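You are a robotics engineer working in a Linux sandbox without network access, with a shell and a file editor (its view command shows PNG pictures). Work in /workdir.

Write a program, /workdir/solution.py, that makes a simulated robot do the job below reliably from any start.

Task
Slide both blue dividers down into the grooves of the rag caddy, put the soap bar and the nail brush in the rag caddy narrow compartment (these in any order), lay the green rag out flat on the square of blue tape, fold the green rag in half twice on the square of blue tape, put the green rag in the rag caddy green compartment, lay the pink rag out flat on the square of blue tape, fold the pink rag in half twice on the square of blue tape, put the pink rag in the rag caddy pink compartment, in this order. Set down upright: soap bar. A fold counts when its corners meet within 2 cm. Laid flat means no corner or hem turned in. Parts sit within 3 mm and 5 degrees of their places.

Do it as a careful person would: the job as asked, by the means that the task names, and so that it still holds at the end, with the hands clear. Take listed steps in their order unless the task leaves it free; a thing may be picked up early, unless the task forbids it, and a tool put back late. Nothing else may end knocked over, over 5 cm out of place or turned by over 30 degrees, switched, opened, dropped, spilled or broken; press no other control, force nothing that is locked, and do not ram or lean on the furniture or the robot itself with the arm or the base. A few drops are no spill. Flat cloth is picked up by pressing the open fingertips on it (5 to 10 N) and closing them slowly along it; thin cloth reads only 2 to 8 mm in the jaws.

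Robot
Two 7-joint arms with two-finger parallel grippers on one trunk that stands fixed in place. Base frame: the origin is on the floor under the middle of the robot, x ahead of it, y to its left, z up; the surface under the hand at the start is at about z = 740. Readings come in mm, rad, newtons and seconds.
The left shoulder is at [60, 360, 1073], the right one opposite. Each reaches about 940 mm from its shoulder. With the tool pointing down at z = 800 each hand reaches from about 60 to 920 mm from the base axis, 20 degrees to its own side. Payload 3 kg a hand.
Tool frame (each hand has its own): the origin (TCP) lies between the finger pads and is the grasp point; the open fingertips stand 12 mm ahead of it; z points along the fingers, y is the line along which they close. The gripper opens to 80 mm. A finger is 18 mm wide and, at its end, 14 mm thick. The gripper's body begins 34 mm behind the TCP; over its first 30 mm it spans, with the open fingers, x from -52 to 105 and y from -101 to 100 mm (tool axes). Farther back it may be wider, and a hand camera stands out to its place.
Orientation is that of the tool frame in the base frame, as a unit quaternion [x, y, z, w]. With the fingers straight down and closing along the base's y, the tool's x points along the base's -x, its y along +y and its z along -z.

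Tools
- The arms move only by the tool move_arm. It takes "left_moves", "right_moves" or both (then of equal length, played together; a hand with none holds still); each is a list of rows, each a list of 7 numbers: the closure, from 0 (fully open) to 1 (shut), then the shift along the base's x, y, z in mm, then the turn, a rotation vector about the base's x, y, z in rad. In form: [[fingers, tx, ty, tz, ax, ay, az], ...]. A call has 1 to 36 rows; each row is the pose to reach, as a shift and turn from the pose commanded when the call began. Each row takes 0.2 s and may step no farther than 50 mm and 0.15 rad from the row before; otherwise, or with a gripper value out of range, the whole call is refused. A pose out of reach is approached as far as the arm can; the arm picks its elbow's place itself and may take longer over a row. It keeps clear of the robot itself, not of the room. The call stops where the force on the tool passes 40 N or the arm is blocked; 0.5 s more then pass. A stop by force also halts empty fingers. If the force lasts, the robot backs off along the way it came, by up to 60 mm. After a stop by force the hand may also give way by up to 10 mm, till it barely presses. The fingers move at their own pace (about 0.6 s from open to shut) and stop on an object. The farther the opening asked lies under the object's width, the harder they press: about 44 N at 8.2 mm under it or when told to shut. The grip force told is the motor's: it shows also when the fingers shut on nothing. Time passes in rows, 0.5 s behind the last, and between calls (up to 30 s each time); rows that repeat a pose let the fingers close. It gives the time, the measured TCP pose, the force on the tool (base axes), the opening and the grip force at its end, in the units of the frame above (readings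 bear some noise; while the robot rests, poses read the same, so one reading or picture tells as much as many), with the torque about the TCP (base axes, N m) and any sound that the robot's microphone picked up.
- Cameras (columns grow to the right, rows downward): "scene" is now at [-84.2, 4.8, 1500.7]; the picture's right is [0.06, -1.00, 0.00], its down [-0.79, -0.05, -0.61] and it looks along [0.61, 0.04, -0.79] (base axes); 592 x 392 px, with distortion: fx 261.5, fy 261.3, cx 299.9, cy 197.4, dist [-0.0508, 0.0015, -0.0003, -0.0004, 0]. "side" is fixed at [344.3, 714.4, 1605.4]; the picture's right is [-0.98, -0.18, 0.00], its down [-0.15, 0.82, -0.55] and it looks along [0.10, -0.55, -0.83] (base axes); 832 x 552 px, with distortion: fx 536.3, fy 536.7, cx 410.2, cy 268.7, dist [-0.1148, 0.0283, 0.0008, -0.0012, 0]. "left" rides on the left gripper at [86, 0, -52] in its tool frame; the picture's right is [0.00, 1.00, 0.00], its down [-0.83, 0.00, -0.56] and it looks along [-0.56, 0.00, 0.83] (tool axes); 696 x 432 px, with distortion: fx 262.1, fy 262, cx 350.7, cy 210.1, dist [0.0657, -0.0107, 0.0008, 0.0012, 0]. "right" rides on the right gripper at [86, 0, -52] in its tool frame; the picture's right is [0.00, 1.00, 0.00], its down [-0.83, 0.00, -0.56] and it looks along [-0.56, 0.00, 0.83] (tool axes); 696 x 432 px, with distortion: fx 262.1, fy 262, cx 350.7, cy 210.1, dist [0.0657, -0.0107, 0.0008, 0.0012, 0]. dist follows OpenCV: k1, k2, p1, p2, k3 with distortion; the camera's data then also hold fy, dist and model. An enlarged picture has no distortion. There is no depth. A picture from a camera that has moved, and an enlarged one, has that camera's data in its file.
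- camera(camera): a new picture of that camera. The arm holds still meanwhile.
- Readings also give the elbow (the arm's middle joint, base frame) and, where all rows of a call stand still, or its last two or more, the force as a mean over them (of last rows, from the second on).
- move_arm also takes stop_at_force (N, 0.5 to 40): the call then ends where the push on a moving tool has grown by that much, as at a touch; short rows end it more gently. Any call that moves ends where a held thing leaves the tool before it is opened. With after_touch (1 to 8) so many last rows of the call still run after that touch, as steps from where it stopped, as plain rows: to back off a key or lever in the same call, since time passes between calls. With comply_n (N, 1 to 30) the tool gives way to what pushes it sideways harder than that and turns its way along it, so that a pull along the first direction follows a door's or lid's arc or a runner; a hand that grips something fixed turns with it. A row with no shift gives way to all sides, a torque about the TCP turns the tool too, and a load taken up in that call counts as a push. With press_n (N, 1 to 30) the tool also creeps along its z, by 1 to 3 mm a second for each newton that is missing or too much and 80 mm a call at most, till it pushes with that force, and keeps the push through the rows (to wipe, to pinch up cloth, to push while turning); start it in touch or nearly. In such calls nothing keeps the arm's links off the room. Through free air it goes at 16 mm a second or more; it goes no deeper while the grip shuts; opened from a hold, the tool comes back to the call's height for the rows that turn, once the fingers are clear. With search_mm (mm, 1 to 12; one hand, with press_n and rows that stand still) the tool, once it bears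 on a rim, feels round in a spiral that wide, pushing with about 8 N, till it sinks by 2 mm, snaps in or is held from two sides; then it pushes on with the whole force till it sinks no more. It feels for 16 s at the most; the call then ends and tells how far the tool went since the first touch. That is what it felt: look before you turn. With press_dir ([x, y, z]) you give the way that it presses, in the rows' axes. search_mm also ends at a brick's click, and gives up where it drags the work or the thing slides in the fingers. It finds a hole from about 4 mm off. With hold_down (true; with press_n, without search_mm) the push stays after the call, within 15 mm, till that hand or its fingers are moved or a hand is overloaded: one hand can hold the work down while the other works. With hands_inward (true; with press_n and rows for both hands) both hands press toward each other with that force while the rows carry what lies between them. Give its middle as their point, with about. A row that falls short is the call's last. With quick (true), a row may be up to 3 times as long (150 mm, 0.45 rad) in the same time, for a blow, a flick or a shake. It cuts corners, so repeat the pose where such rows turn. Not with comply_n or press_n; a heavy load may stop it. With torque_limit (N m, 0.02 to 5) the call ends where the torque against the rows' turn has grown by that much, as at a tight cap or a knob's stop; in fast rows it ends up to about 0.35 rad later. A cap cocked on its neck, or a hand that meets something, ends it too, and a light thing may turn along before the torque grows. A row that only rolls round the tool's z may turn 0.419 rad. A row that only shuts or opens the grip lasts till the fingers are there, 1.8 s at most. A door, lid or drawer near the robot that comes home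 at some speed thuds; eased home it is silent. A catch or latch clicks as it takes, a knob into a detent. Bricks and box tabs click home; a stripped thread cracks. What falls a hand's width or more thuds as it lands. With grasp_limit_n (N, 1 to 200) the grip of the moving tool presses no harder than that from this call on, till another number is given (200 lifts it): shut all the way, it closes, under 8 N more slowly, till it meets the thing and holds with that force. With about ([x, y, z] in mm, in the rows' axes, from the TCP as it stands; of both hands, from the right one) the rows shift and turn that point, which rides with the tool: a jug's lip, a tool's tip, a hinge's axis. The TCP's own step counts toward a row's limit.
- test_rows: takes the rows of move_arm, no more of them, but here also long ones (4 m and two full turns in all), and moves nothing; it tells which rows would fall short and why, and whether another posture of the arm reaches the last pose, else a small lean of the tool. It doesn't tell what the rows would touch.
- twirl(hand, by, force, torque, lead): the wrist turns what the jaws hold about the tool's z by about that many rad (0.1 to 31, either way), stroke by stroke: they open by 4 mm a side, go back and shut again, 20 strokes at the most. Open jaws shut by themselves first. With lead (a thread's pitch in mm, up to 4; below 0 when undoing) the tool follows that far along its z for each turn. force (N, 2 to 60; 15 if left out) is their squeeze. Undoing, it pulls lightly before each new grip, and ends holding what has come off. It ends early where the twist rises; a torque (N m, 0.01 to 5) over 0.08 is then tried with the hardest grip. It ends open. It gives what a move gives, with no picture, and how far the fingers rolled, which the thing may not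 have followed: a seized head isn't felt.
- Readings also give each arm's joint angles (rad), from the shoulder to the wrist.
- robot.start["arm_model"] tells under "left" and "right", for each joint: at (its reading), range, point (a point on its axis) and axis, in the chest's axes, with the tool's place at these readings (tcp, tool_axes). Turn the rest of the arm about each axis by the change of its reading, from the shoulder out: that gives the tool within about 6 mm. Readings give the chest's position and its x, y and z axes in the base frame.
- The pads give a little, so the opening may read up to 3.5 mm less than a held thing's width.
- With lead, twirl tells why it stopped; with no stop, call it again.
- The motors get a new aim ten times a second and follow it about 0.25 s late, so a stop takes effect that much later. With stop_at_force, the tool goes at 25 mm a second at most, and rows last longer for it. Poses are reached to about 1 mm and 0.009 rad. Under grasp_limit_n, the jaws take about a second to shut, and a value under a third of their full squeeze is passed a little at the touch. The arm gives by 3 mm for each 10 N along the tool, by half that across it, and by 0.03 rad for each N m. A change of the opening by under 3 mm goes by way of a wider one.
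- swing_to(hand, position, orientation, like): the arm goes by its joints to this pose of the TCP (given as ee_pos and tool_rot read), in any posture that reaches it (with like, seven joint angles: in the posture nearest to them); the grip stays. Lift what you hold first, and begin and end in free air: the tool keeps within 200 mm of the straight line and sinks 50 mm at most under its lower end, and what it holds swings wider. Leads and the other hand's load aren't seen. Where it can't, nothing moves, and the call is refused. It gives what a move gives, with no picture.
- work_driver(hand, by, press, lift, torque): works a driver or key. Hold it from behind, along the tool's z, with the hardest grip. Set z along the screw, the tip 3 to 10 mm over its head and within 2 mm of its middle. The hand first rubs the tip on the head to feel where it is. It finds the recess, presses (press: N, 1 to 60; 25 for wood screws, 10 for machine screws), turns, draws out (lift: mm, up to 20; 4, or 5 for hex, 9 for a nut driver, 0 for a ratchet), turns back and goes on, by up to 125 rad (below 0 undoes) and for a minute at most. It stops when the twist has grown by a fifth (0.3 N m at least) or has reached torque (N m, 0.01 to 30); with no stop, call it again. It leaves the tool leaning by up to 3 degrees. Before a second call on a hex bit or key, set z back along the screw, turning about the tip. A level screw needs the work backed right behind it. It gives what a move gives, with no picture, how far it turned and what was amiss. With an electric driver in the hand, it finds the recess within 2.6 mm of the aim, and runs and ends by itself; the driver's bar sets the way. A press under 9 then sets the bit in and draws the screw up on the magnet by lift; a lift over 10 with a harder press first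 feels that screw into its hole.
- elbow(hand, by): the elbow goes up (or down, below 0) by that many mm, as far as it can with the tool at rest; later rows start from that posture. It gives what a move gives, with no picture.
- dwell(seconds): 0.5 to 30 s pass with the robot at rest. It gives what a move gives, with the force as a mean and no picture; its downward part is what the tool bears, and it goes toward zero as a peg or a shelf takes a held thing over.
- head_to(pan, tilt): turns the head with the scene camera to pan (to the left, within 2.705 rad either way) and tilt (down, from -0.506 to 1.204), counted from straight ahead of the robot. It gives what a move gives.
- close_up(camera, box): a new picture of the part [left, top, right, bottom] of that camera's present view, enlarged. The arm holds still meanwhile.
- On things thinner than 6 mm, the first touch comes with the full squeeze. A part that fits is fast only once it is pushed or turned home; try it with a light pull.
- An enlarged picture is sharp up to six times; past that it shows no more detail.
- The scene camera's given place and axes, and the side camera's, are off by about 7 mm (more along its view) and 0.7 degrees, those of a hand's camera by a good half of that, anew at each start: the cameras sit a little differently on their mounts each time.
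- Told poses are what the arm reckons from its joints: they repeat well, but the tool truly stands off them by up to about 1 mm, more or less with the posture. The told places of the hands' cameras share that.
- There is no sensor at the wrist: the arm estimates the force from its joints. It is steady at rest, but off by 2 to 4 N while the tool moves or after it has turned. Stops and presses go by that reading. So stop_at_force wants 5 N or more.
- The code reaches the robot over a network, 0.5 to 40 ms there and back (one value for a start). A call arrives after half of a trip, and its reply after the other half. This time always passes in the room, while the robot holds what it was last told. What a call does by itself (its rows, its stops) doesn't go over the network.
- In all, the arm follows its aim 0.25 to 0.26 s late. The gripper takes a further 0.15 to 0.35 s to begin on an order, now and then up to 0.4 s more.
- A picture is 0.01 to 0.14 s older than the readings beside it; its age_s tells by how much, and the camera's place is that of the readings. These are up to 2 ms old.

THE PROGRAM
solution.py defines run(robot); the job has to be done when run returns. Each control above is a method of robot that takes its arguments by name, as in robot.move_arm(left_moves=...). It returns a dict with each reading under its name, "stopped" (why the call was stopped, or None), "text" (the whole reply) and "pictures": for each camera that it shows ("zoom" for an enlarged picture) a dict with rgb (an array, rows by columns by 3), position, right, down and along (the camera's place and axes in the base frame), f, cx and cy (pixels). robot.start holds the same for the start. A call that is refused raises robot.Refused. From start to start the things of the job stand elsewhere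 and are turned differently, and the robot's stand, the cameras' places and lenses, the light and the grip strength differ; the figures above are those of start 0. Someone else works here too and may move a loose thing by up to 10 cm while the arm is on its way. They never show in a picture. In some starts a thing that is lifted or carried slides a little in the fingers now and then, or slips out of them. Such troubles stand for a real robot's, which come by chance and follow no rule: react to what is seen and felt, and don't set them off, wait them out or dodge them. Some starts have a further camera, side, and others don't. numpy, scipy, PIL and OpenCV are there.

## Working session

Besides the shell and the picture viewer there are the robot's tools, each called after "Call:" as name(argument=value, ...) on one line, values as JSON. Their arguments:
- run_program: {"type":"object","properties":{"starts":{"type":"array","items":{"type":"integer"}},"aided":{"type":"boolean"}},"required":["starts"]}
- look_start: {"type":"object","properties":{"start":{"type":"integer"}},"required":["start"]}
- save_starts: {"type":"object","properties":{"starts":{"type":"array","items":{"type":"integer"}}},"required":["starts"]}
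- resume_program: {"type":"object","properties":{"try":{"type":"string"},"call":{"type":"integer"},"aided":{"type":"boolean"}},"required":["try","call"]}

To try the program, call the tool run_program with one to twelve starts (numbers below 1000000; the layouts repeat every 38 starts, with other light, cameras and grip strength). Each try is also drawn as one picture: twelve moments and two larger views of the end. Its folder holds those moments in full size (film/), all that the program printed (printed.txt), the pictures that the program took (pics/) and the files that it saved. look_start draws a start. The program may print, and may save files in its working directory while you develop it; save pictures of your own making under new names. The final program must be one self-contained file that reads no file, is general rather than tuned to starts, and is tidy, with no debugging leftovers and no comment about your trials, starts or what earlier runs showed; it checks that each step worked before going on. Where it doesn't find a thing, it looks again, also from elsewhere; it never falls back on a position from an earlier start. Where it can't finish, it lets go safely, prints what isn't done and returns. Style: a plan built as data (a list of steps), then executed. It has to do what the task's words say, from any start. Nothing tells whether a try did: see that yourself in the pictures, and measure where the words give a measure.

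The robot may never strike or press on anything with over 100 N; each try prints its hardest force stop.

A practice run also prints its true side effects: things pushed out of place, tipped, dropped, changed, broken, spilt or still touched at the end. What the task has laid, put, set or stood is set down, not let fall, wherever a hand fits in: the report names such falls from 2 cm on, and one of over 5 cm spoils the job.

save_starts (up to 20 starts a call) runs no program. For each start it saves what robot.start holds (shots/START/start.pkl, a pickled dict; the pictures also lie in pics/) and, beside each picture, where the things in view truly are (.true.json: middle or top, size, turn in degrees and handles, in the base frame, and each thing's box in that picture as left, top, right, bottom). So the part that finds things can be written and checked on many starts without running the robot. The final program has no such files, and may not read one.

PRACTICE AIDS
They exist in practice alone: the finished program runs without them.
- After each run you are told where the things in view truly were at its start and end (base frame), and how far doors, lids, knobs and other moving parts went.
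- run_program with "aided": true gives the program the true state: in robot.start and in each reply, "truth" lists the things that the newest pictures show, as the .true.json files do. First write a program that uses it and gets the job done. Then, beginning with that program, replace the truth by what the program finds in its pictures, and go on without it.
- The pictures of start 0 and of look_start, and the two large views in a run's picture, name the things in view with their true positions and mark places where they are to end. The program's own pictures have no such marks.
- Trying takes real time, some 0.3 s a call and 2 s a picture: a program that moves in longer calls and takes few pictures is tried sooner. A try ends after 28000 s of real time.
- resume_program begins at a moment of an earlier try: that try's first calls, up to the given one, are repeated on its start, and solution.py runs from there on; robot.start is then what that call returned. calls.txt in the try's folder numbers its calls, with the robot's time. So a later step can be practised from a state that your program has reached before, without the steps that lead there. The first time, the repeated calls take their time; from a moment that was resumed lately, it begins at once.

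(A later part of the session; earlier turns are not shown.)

```bash
cd /workdir; ls; ls dev; wc -l dev/*.py
```

```text
dev
pics
runs
shots
solution.py
start0
tr.py
build.py
bv.sh
col.py
crop4.py
dbg.py
e1.py
e10.py
e11.py
e12.py
e13.py
e14.py
e15.py
e16.py
e17.py
e18.py
e19.py
e2.py
e20.py
e21.py
e3.py
e4.py
e5.py
e6.py
e7.py
e8.py
e9.py
elib.py
ik.py
ikpose.py
lib0.py
mont.py
off.py
offv.py
p1_base.py
p2_rig.py
p3_fit.py
p4_cal.py
plan_view.py
var.py
    8 dev/build.py
   41 dev/col.py
    8 dev/crop4.py
   42 dev/dbg.py
   27 dev/e1.py
   32 dev/e10.py
   24 dev/e11.py
   69 dev/e12.py
   40 dev/e13.py
   38 dev/e14.py
   21 dev/e15.py
   26 dev/e16.py
   18 dev/e17.py
   27 dev/e18.py
   32 dev/e19.py
   26 dev/e2.py
   11 dev/e20.py
   15 dev/e21.py
   29 dev/e3.py
  112 dev/e4.py
   67 dev/e5.py
   77 dev/e6.py
   45 dev/e7.py
   43 dev/e8.py
   17 dev/e9.py
   81 dev/elib.py
   44 dev/ik.py
   26 dev/ikpose.py
  117 dev/lib0.py
   19 dev/mont.py
   11 dev/off.py
   18 dev/offv.py
  195 dev/p1_base.py
  130 dev/p2_rig.py
  103 dev/p3_fit.py
   27 dev/p4_cal.py
   11 dev/plan_view.py
    3 dev/var.py
 1680 total
```

```bash
cd /workdir/dev; cat p1_base.py p2_rig.py
```

```text
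import math

import cv2
import numpy as np
from scipy import ndimage, optimize
from scipy.spatial.transform import Rotation

# Lengths are in mm, angles in rad, places in the base frame.
HANDS = ("left", "right")
SIGN = {"left": 1.0, "right": -1.0}
SHOULDER = {"left": np.array([60.0, 360.0]), "right": np.array([60.0, -360.0])}
REACH = (250.0, 785.0)
TIP = 12.0
DOWN = np.diag([-1.0, 1.0, -1.0])


class Trouble(Exception):
    """A step cannot be finished."""


def vec(*values):
    return np.array(values, float)


def at(xy, z):
    return vec(xy[0], xy[1], z)


def norm(v):
    return float(np.linalg.norm(v))


def unit(v):
    return np.asarray(v, float) / max(norm(v), 1e-9)


def heading(angle):
    return vec(math.cos(angle), math.sin(angle))


def bearing(v):
    return math.atan2(v[1], v[0])


def left_of(v):
    return vec(-v[1], v[0])


def wrap(angle, period=2 * math.pi):
    return (angle + period / 2) % period - period / 2


def turn(rotvec):
    return Rotation.from_rotvec(rotvec).as_matrix()


def rotvec_of(matrix):
    return Rotation.from_matrix(matrix).as_rotvec()


def to_world(pose, points):
    """Points of a thing's own frame in the base frame; its pose is (x, y, yaw)."""
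    points = np.array(points, float)
    c, s = math.cos(pose[2]), math.sin(pose[2])
    points[..., :2] = points[..., :2] @ np.array([[c, s], [-s, c]]) + pose[:2]
    return points


def to_own(pose, points):
    points = np.array(points, float)
    c, s = math.cos(pose[2]), math.sin(pose[2])
    points[..., :2] = (points[..., :2] - pose[:2]) @ np.array([[c, -s], [s, c]])
    return points


def rectangle(half_x, half_y, centre=(0.0, 0.0)):
    return np.array([[-1, -1], [1, -1], [1, 1], [-1, 1]]) * vec(half_x, half_y) + centre


# ---------------------------------------------------------------- pictures


class View:
    """A picture with its camera's geometry, corrected by fix (a turn and a shift in the camera's axes)."""

    def __init__(self, picture, camera, fix, wood=None):
        self.camera = camera
        self.rgb = np.asarray(picture["rgb"], np.float32)
        self.size = vec(self.rgb.shape[1], self.rgb.shape[0])
        self.told_place = np.array(picture["position"], float)
        u, _, vt = np.linalg.svd(np.array([picture["right"], picture["down"], picture["along"]], float))
        self.told_axes = u @ vt
        self.focal = vec(picture["f"], picture.get("fy") or picture["f"])
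        self.centre = vec(picture["cx"], picture["cy"])
        self.dist = np.zeros(5) if picture.get("dist") is None else np.array(picture["dist"], float)
        self.wood = wood
        self.correct(fix)

    def correct(self, fix):
        self.axes = turn(fix[:3]) @ self.told_axes
        self.place = self.told_place + fix[3:] @ self.told_axes

    def project(self, points):
        local = (np.asarray(points, float) - self.place) @ self.axes.T
        depth = np.maximum(local[..., 2], 1.0)
        x, y = local[..., 0] / depth, local[..., 1] / depth
        k1, k2, p1, p2, k3 = self.dist
        r2 = np.minimum(x * x + y * y, 3.5)
        gain = 1 + r2 * (k1 + r2 * (k2 + r2 * k3))
        u = x * gain + 2 * p1 * x * y + p2 * (r2 + 2 * x * x)
        v = y * gain + 2 * p2 * x * y + p1 * (r2 + 2 * y * y)
        return np.stack([u, v], -1) * self.focal + self.centre

    def rays(self, pixels):
        pixels = np.asarray(pixels, float)
        flat = ((pixels - self.centre) / self.focal).reshape(-1, 1, 2)
        criteria = (cv2.TERM_CRITERIA_COUNT, 20, 0)
        flat = cv2.undistortPointsIter(flat, np.eye(3), self.dist, None, None, criteria).reshape(-1, 2)
        return (np.c_[flat, np.ones(len(flat))] @ self.axes).reshape(*pixels.shape[:-1], 3)

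    def on_level(self, pixels, z):
        rays = self.rays(pixels)
        return self.place + rays * ((z - self.place[2]) / rays[..., 2])[..., None]

    def inside(self, pixels, margin=1.0):
        return np.all((pixels >= margin) & (pixels <= self.size - 1 - margin), axis=-1)

    def sample(self, pixels):
        maps = np.asarray(pixels, np.float32)
        return cv2.remap(self.rgb, maps[..., 0], maps[..., 1], cv2.INTER_LINEAR, borderMode=cv2.BORDER_REPLICATE)

    def tint(self, rgb):
        """Red and blue against green, on a log scale on which the table's wood is at zero."""
        log = np.log(rgb + 4.0)
        return np.stack([log[..., 0] - log[..., 1], log[..., 2] - log[..., 1]], -1) - self.wood


def has_colour(tint, name):
    red, blue = tint[..., 0], tint[..., 1]
    if name == "green":
        return (red < -0.2) & (blue < 0.02 - 0.35 * (red + 0.2)) & (blue > -0.6)
    if name == "pink":
        return (red > 0.02) & (blue > 0.19) & (blue < 0.62)
    if name == "blue":
        return (red < -0.28) & (blue > 0.42)
    if name == "yellow":
        return (blue < -0.42) & (red < 0.16) & (red > -0.2)
    raise ValueError(name)


class TopView:
    """A picture redrawn as a map of the level z; rows run along x and columns along y."""

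    def __init__(self, view, low, high, z, step):
        self.low, self.step = np.array(low, float), step
        xs, ys = np.arange(low[0], high[0], step), np.arange(low[1], high[1], step)
        self.grid = np.stack(np.meshgrid(xs, ys, indexing="ij"), -1)
        pixels = view.project(np.dstack([self.grid, np.full(self.grid.shape[:2], z)]))
        self.seen = view.inside(pixels)
        self.rgb = view.sample(pixels)
        self.tint = view.tint(cv2.GaussianBlur(self.rgb, (0, 0), 0.8))

    def mask(self, colour):
        return has_colour(self.tint, colour) & self.seen

    def world(self, cells):
        return self.low + np.asarray(cells, float) * self.step

    def cells(self, points):
        return (np.asarray(points, float)[..., :2] - self.low) / self.step

    def lookup(self, layer, points):
        cells = np.rint(self.cells(points)).astype(int)
        valid = np.all((cells >= 0) & (cells < layer.shape[:2]), axis=-1)
        cells = np.clip(cells, 0, np.array(layer.shape[:2]) - 1)
        return layer[cells[..., 0], cells[..., 1]] * valid

    def filled(self, polygon):
        layer = np.zeros(self.seen.shape, np.uint8)
        cv2.fillPoly(layer, [np.rint(self.cells(polygon)[:, ::-1]).astype(np.int32)], 1)
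        return layer > 0


def wood_tint(view, table_z):
    """The commonest tint on the table top, which takes out a camera's colour cast."""
    view.wood = np.zeros(2)
    top = TopView(view, (280, -450), (900, 600), table_z, 4.0)
    tints = top.tint[top.seen]
    tints = tints[(tints[:, 0] > 0.0) & (tints[:, 0] < 0.4) & (tints[:, 1] < -0.12) & (tints[:, 1] > -0.55)]
    if len(tints) < 200:
        return vec(0.17, -0.31)
    wood = np.median(tints, axis=0)
    for radius in (0.1, 0.07, 0.05, 0.04):
        wood = np.median(tints[np.linalg.norm(tints - wood, axis=1) < radius], axis=0)
    return wood


# ---------------------------------------------------------------- the robot


class Aim:
    """A waypoint of one hand; what is left out stays as it is. pace is the longest step of a row."""

    def __init__(self, place=None, yaw=None, pitch=None, roll=None, gap=None, pace=48.0, rows=1):
        place = [None] * 3 if place is None else list(place)
        self.values = place + [yaw, pitch, roll, gap]
        self.pace, self.rows = pace, rows

    def after(self, before):
        return np.array([b if v is None else v for v, b in zip(self.values, before)], float)


def attitude(state):
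    """Fingers down and closing across the heading yaw; pitch leans the tips toward the hand's camera."""
    return turn([0, 0, state[3]]) @ turn([state[5], 0, 0]) @ turn([0, state[4], 0]) @ DOWN


class Rig:
    """The arms and cameras, in absolute poses: place, yaw, pitch, roll and the gap between the fingers."""

    def __init__(self, robot):
        self.robot = robot
        self.reading = robot.start
        self.table = 740.0
        self.yaw = {hand: 0.0 for hand in HANDS}
        self.gap = {hand: self.width(hand) for hand in HANDS}
        self.gap = {h: 0.0 if robot.start[h + "_grip_force"] > 3 else g for h, g in self.gap.items()}  #D
        self.fix = {camera: np.zeros(6) for camera in HANDS + ("scene",)}
        self.wood = {}
        self.wide = {}
        for camera in self.fix:
            if camera not in robot.start["pictures"]: continue  #D
            self.wide[camera] = View(robot.start["pictures"][camera], camera, self.fix[camera])
            self.wood[camera] = self.wide[camera].wood = wood_tint(self.wide[camera], self.table)

    def place(self, hand):
        return np.array(self.reading[hand + "_ee_pos"], float)

    def axes(self, hand):
        return Rotation.from_quat(self.reading[hand + "_tool_rot"]).as_matrix()

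    def force(self, hand):
        return np.array(self.reading[hand + "_contact_force"], float)

    def width(self, hand):
        return float(self.reading[hand + "_width"])

    def state(self, hand):
        yaw, roll, pitch = Rotation.from_matrix(self.axes(hand) @ DOWN).as_euler("ZXY")
        self.yaw[hand] += wrap(yaw - self.yaw[hand])
        return np.r_[self.place(hand), self.yaw[hand], pitch, roll, self.gap[hand]]

    def call(self, control, **arguments):
        reply = getattr(self.robot, control)(**arguments)
        if "left_ee_pos" in reply:
            self.reading = reply
        dbg_reply(self, control, reply)  #D
        return reply

    def move(self, paths, rest=0, **options):
        """Takes each hand in paths through its list of aims, in step. Returns why it stopped, or None."""
        tracks = {hand: [self.state(hand)] for hand in paths}
        for index in range(max(len(path) for path in paths.values())):
            aims = {hand: path[index] if index < len(path) else Aim() for hand, path in paths.items()}
            ends = {hand: aim.after(tracks[hand][-1]) for hand, aim in aims.items()}
            count = 1
            for hand, aim in aims.items():
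                change = ends[hand] - tracks[hand][-1]
                count = max(count, aim.rows, math.ceil(norm(change[:3]) / aim.pace), math.ceil(
                    (norm(change[3:5]) + abs(change[5])) / 0.14))
            for hand in paths:
                tracks[hand] += list(np.linspace(tracks[hand][-1], ends[hand], count + 1)[1:])
        for track in tracks.values():
            track += [track[-1]] * rest
        for first in range(0, len(next(iter(tracks.values()))) - 1, 36):
            rows = {}
            for hand, track in tracks.items():
                origin, part = track[first], track[first + 1:first + 37]
                rows[hand + "_moves"] = [
                    [float(np.clip(1 - s[6] / 80, 0, 1)), *(s[:3] - origin[:3]).tolist(),
                     *rotvec_of(attitude(s) @ attitude(origin).T).tolist()] for s in part]
                self.yaw[hand], self.gap[hand] = part[-1][3], part[-1][6]
            stopped = self.call("move_arm", **rows, **options)["stopped"]
            if stopped:
                return stopped
        return None

    def go(self, hand, *aims, **options):
        return self.move({hand: list(aims)}, **options)

    def look(self, camera):
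        picture = self.call("camera", camera=camera)["pictures"][camera]
        self.wide[camera] = View(picture, camera, self.fix[camera], self.wood[camera])
        return self.wide[camera]

    def zoom(self, camera, points):
        """A close-up that takes in the points. A hand's camera must have had a look from its present pose."""
        wide = self.wide[camera]
        wide.correct(self.fix[camera])
        pixels = wide.project(points).reshape(-1, 2)
        low, high = pixels.min(axis=0), pixels.max(axis=0)
        half = wide.size / 2 * np.clip(np.max((high - low + 4) / wide.size), 1 / 6, 1)
        middle = np.clip((low + high) / 2, half, wide.size - half)
        box = [int(v) for v in np.r_[np.floor(middle - half), np.floor(middle + half)]]
        picture = self.call("close_up", camera=camera, box=box)["pictures"]["zoom"]
        return View(picture, camera, self.fix[camera], self.wood[camera])


def reach_of(hand, xy):
    return norm(np.asarray(xy)[:2] - SHOULDER[hand])


def reaches(hand, xy, margin=0.0):
    return REACH[0] + margin <= reach_of(hand, xy) <= REACH[1] - margin


def wrist_strain(hand, xy, yaw):
    """How far the last joint stands from the middle of its range, which spans 2.86 rad either way."""
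    return abs(yaw - bearing(np.asarray(xy)[:2] - SHOULDER[hand]) + SIGN[hand] * math.pi / 4)


def easy_yaw(hand, xy, yaw, period=math.pi):
    """Of the yaws that are the same but for the period, the one that suits the wrist best."""
    best = bearing(np.asarray(xy)[:2] - SHOULDER[hand]) - SIGN[hand] * (0.4 if period < 4 else math.pi / 4)
    return best + wrap(yaw - best, period)
```

```bash
cd /workdir/dev; cat p3_fit.py p4_cal.py dbg.py elib.py build.py bv.sh
```

```text
# ---------------------------------------------------------------- fitting known shapes to pictures

TAPE_OUTER, TAPE_INNER = 175.0, 157.0


def find_edges(view, points, outward, span, accept):
    """Looks across an edge at each point for the step between two colours that accept approves of.

    outward is the direction across the edge. Returns the rows that were found, their pixels and normals."""
    pixels = view.project(points)
    across = view.project(points + outward) - pixels
    along = view.project(points + np.cross(outward, [0, 0, 1.0])) - pixels
    normal = np.stack([along[:, 1], -along[:, 0]], -1) / np.linalg.norm(along, axis=1, keepdims=True)
    scale = np.sum(normal * across, axis=1, keepdims=True)
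    normal *= np.sign(scale)
    side = 3.0
    reach = np.maximum(np.abs(scale) * span, 1.0)
    offsets = np.arange(-np.ceil(reach.max() + side), np.ceil(reach.max() + side) + 0.1, 0.5)
    track = pixels[:, None] + offsets[None, :, None] * normal[:, None]
    tangent = np.stack([-normal[:, 1], normal[:, 0]], -1)[:, None]
    profile = sum(view.sample(track + k * tangent) for k in (-1.5, -0.5, 0.5, 1.5)) / 4
    slope = np.linalg.norm(ndimage.gaussian_filter1d(np.sqrt(profile + 4), 1.6, axis=1, order=1), axis=2)
    shift = int(2 * side)
    tint = view.tint(profile)
    good = accept(np.roll(tint, shift, axis=1), np.roll(tint, -shift, axis=1))
    good &= (np.abs(offsets) <= reach) & view.inside(track, 4)
    good &= (slope >= np.roll(slope, 1, axis=1)) & (slope > np.roll(slope, -1, axis=1))
    best = np.argmax(slope * good, axis=1)
    rows = np.nonzero(good.any(axis=1) & ((points - view.place) @ view.axes[2] > 30))[0]
    before, peak, after = (slope[rows, best[rows] + k] for k in (-1, 0, 1))
    offset = offsets[best[rows]] + 0.25 * (before - after) / np.minimum(before - 2 * peak + after, -1e-6)
    return rows, pixels[rows] + offset[:, None] * normal[rows], normal[rows]


def is_wood(tint):
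    return (tint[..., 0] > -0.15) & (tint[..., 0] < 0.4) & (tint[..., 1] < 0.17) & (tint[..., 1] > -0.45)


def step_from(colour):
    return lambda inner, outer: has_colour(inner, colour) & is_wood(outer)


def outline_marks(half_x, half_y, z, centre=(0.0, 0.0), trim=8.0, spacing=5.0, facing=1.0):
    """Points along a level rectangle's sides, with the outward direction at each."""
    corners = rectangle(half_x, half_y, centre)
    points, normals = [], []
    for a, b in zip(corners, np.roll(corners, -1, axis=0)):
        for s in np.arange(trim, norm(b - a) - trim + 0.1, spacing):
            points.append(at(a + s * unit(b - a), z))
            normals.append(at(-facing * left_of(unit(b - a)), 0))
    return np.array(points), np.array(normals)


TAPE_MARKS = [(*outline_marks(TAPE_OUTER, TAPE_OUTER, 0.2, trim=28, spacing=7), step_from("blue")),
              (*outline_marks(TAPE_INNER, TAPE_INNER, 0.2, trim=10, spacing=7, facing=-1), step_from("blue"))]


def sight(view, marks, pose, table, span):
    """Where the view shows the marks of a thing that stands at about the pose."""
    found = []
    for points, normals, accept in marks:
        rows, pixels, across = find_edges(view, to_world(pose, points) + vec(0, 0, table),
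                                          to_world(vec(0, 0, pose[2]), normals), span, accept)
        found.append((points[rows], pixels, across))
    return [np.concatenate(part) for part in zip(*found)]


def misses(view, sighting, pose, table):
    points, pixels, across = sighting
    return np.sum((view.project(to_world(pose, points) + vec(0, 0, table)) - pixels) * across, axis=1)


def match_pose(top, layers, yaws):
    """The pose at which templates fit best. layers holds (map, function of own-frame points giving weights)."""
    half = int(260 / top.step)
    offsets = np.arange(-half, half + 1) * top.step
    grid = np.stack(np.meshgrid(offsets, offsets, indexing="ij"), -1)
    best = (-np.inf, None)
    for yaw in yaws:
        own = to_own(vec(0, 0, yaw), grid)
        score, full = 0.0, 0.0
        for layer, template in layers:
            weights = template(own).astype(np.float32)
            score = score + cv2.filter2D(layer.astype(np.float32), -1, weights, borderType=cv2.BORDER_CONSTANT)
            full += weights.clip(0).sum()
        cell = np.unravel_index(np.argmax(score), score.shape)
        if score[cell] / full > best[0]:
            best = (float(score[cell] / full), np.r_[top.world(cell), yaw])
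    return best


def in_box(own, half_x, half_y, centre=(0.0, 0.0)):
    return (np.abs(own[..., 0] - centre[0]) <= half_x) & (np.abs(own[..., 1] - centre[1]) <= half_y)


def spot_square(view, table):
    top = TopView(view, (100, -600), (1000, 600), table, 4.0)
    ring = lambda own: in_box(own, TAPE_OUTER, TAPE_OUTER) & ~in_box(own, TAPE_INNER, TAPE_INNER)
    blue = (top.tint[..., 0] < -0.18) & (top.tint[..., 1] > 0.38) & top.seen
    score, pose = match_pose(top, [(blue, ring)], np.radians(np.arange(-44, 46, 2)))
    return pose if score > 0.25 else None


def calibrate(rig, views, square):
    """Finds the square's pose together with how each camera truly sits on its mount."""
    cameras = sorted({view.camera for view in views})
    spread = np.concatenate([np.repeat([0.012, 7.0] if c == "scene" else [0.007, 4.0], 3) for c in cameras])
    guess = np.r_[square, np.concatenate([rig.fix[c] for c in cameras])]

    def apply(x):
        for view in views:
            view.correct(x[3:].reshape(-1, 6)[cameras.index(view.camera)])

    for span in (14.0, 4.0):
        apply(guess)
        sightings = [sight(view, TAPE_MARKS, guess[:3], rig.table, span) for view in views]

        def residuals(x):
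            apply(x)
            parts = [misses(v, s, x[:3], rig.table) for v, s in zip(views, sightings)]
            return np.concatenate(parts + [x[3:] / spread])

        fit = optimize.least_squares(residuals, guess, loss="soft_l1", f_scale=0.7, x_scale=np.r_[1, 1, 0.005, spread / 4])
        guess = fit.x
    log('calib', guess[:2], round(math.degrees(guess[2]), 2), 'n', [len(s[0]) for s in sightings], 'med', np.median(np.abs(fit.fun)).round(3), *[(c, np.degrees(f[:3]).round(2).tolist(), f[3:].round(1).tolist()) for c, f in zip(cameras, guess[3:].reshape(-1, 6))])  #D
    for camera, fix in zip(cameras, guess[3:].reshape(-1, 6)):
        rig.fix[camera] = fix
    return guess[:3]


import time, pickle
_log = open('log.txt', 'w')
_T0 = time.time()
_G = {'n': 0, 'truth': {}, 'clock': 0, 'calls': 0}
np.set_printoptions(precision=1, suppress=True, linewidth=200)
def log(*a):
    print(f"[{_G['clock']:.0f}s c{_G['calls']} r{time.time()-_T0:.0f}]", *a, file=_log, flush=True)
def dbg_reply(rig, control, reply):
    _G['calls'] += 1
    _G['clock'] = reply.get('clock', _G['clock'])
    if reply.get('stopped'): log('   STOP', control, reply['stopped'][:150])
    extra = [l for l in reply['text'].split('\n') if control == 'move_arm' and not l.startswith(('clock', 'left_', 'right_', 'chest', 'head', 'left joints', 'right joints', 'stopped', 'hardest', 'stops so'))]
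    if extra: log('   TEXT', ' | '.join(extra)[:300])
    dbg_truth(reply)
def dbg_truth(reply):
    if reply.get('truth'):
        _G['truth'].pop('dividers', None) if any(t['name'] == 'divider' for t in reply['truth']) else None
        for t in reply['truth']:
            if t['name'] == 'divider': _G['truth'].setdefault('dividers', []).append(t)
            else: _G['truth'][t['name']] = t
def say(rig, tag, *hands):
    log(tag, *[f"| {h[0]} p{rig.place(h)} y{math.degrees(rig.state(h)[3]):.1f} F{rig.force(h)} w{rig.width(h)} g{rig.reading[h+'_grip_force']} e{np.array(rig.reading[h+'_elbow']).astype(int)}" for h in hands or HANDS])
def true_rag(colour):
    t = _G['truth'].get(colour + ' rag')
    if not t: return None
    c = np.array(t['own_corners'])
    log('      TRUE', colour, c.astype(int).tolist(), 'sides', np.round(np.linalg.norm(c - np.roll(c, -1, 0), axis=1)).astype(int).tolist(), 'open', t['lies_open'], 'top', t['top_z'])
    return c
def dbg_top(top, tag, lines=(), dots=(), colour=None):
    im = np.ascontiguousarray(np.clip(top.rgb * top.seen[..., None], 0, 255).astype(np.uint8)[::-1, ::-1, ::-1])
    def px(P):
        c = top.cells(np.array(P)); return np.rint(np.stack([top.seen.shape[1] - 1 - c[..., 1], top.seen.shape[0] - 1 - c[..., 0]], -1)).astype(np.int32)
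    for l in lines: cv2.polylines(im, [px(l)], True, (255, 255, 255), 1)
    for d in dots: cv2.circle(im, tuple(px(d).tolist()), 4, (0, 0, 255), -1)
    t = _G['truth'].get(str(colour) + ' rag')
    for i, c in enumerate(t['own_corners'] if t else []):
        cv2.circle(im, tuple(px(c).tolist()), 3, (0, 0, 0), 1); cv2.putText(im, str(i), tuple((px(c) + 4).tolist()), 0, 0.45, (0, 0, 0))
    _G['n'] += 1
    cv2.putText(im, f"{_G['n']} {tag}", (4, im.shape[0] - 6), 0, 0.6, (0, 255, 255), 2)
    cv2.imwrite(f"d{_G['n']:02d}_{tag.split()[0]}.jpg", im)


RAG = 260.0
def park_aim(rig, hand):
    return Aim((560, SIGN[hand] * 300, rig.table + 390), yaw=0, pitch=0, roll=0)

def setup(rig):
    T = spot_square(rig.wide['scene'], rig.table)
    views = []
    for dx, dy, dz, yaw in ((-110, 150, 300, -0.3), (0, 170, 260, -1.57), (130, 170, 220, -2.6)):
        rig.move({h: [Aim((max(T[0] + dx, 340), T[1] + SIGN[h] * dy, rig.table + dz), yaw=SIGN[h] * yaw, gap=80)] for h in HANDS}, rest=1)
        views += [rig.look(h) for h in HANDS]
    rig.move({h: [park_aim(rig, h)] for h in HANDS})
    rig.look('scene')
    scene = rig.zoom('scene', to_world(T, np.c_[rectangle(200, 200), np.full(4, rig.table)]))
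    T = calibrate(rig, views + [scene], T)
    return T

class Outline:
    def __init__(self, top, mask):
        self.top, self.mask = top, mask
        contour = max(cv2.findContours(mask.astype(np.uint8), cv2.RETR_EXTERNAL, cv2.CHAIN_APPROX_NONE)[0], key=len)
        pts = top.world(ndimage.gaussian_filter1d(contour[:, 0, ::-1].astype(float), 1.0, axis=0, mode='wrap'))
        if cv2.contourArea(pts.astype(np.float32), True) < 0: pts = pts[::-1]
        closed = np.r_[pts, pts[:1]]
        s = np.r_[0, np.cumsum(np.linalg.norm(np.diff(closed, axis=0), axis=1))]
        t = np.arange(0, s[-1], 2.0)
        self.points = np.stack([np.interp(t, s, closed[:, k]) for k in (0, 1)], -1)
        self.body = top.grid[mask]
        self.area = mask.sum() * top.step ** 2
        self.centre = self.body.mean(axis=0)
    def inward(self, p, radius=40):
        near = self.body[np.linalg.norm(self.body - p, axis=1) < radius]
        return unit(near.mean(axis=0) - p)
    def walk(self, i, mm):
        return self.points[(i + int(round(mm / 2))) % len(self.points)]

def see_rag(rig, T, colour, low=(-240, -500), high=(330, 260)):
    low, high = T[:2] + low, T[:2] + high
    view = rig.zoom('scene', np.c_[rectangle(*(high - low) / 2, (high + low) / 2), np.full(4, rig.table)])
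    top = TopView(view, low, high, rig.table + 2, 1.25)
    mask = top.mask(colour)
    C = _G['truth']['rag caddy']
    mask &= ~top.filled(to_world(vec(*C['centre'][:2], math.radians(C['yaw'])), rectangle(100, 210)))
    mask = ndimage.binary_opening(mask, iterations=1)
    lab, n = ndimage.label(mask)
    mask = ndimage.binary_fill_holes(lab == 1 + np.argmax(np.bincount(lab.ravel())[1:]))
    true_rag(colour)
    return Outline(top, mask)

def pinch(rig, grips, gap=32, z=0.5):
    h0 = rig.table + TIP
    rig.move({h: [Aim(at(p, max(h0 + 90, min(rig.place(h)[2], h0 + 150))), yaw=y, pitch=0, gap=gap), Aim(at(p, h0 + 15))] for h, (p, y) in grips.items()})
    rig.move({h: [Aim(at(p, h0 + z), yaw=y, pace=8)] for h, (p, y) in grips.items()})
    say(rig, 'down', *grips)
    rig.move({h: [Aim(gap=0)] for h in grips})
    say(rig, 'pinched', *grips)

def release(rig, hands, gap=32):
    rig.move({h: [Aim(gap=gap)] for h in hands})
    rig.move({h: [Aim((None, None, rig.table + 70), pace=30), park_aim(rig, h)] for h in hands})


def other(h): return 'left' if h == 'right' else 'right'
def facing(h): return -SIGN[h] * math.pi / 2

def rig_resume(robot):
    rig = Rig(robot)
    for c in ('left', 'right', 'scene'):
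        rig.wood.setdefault(c, vec(0.17, -0.31))
    return rig

def peek(rig, colour, centre, half=180, z=None):
    rig.look('scene')
    rig.zoom('scene', np.c_[rectangle(half, half, centre[:2]), np.full(4, z or rig.table)])
    return true_rag(colour)

def fingers(rig, *hands):
    for h in hands:
        rig.look(h)
        rig.zoom(h, rig.place(h) + np.array([[a, b, c] for a in (-35, 35) for b in (-35, 35) for c in (-15, 15)]))
import sys,re
final='--final' in sys.argv
files=[a for a in sys.argv[1:] if not a.startswith('--')]
s=''.join(open('/workdir/dev/'+f).read() for f in files)
if final: s=''.join(l for l in s.splitlines(True) if not l.rstrip().endswith('#D'))
open('/workdir/solution.py','w').write(s)
compile(s,'solution.py','exec')
print(len(s.splitlines()),'lines')
#!/bin/bash
# bv.sh "VARS" eN.py
cd /workdir/dev; echo -e "\n\n$1" > var.py; shift
python3 build.py p1_base.py p2_rig.py p3_fit.py p4_cal.py dbg.py elib.py var.py "$@"
```

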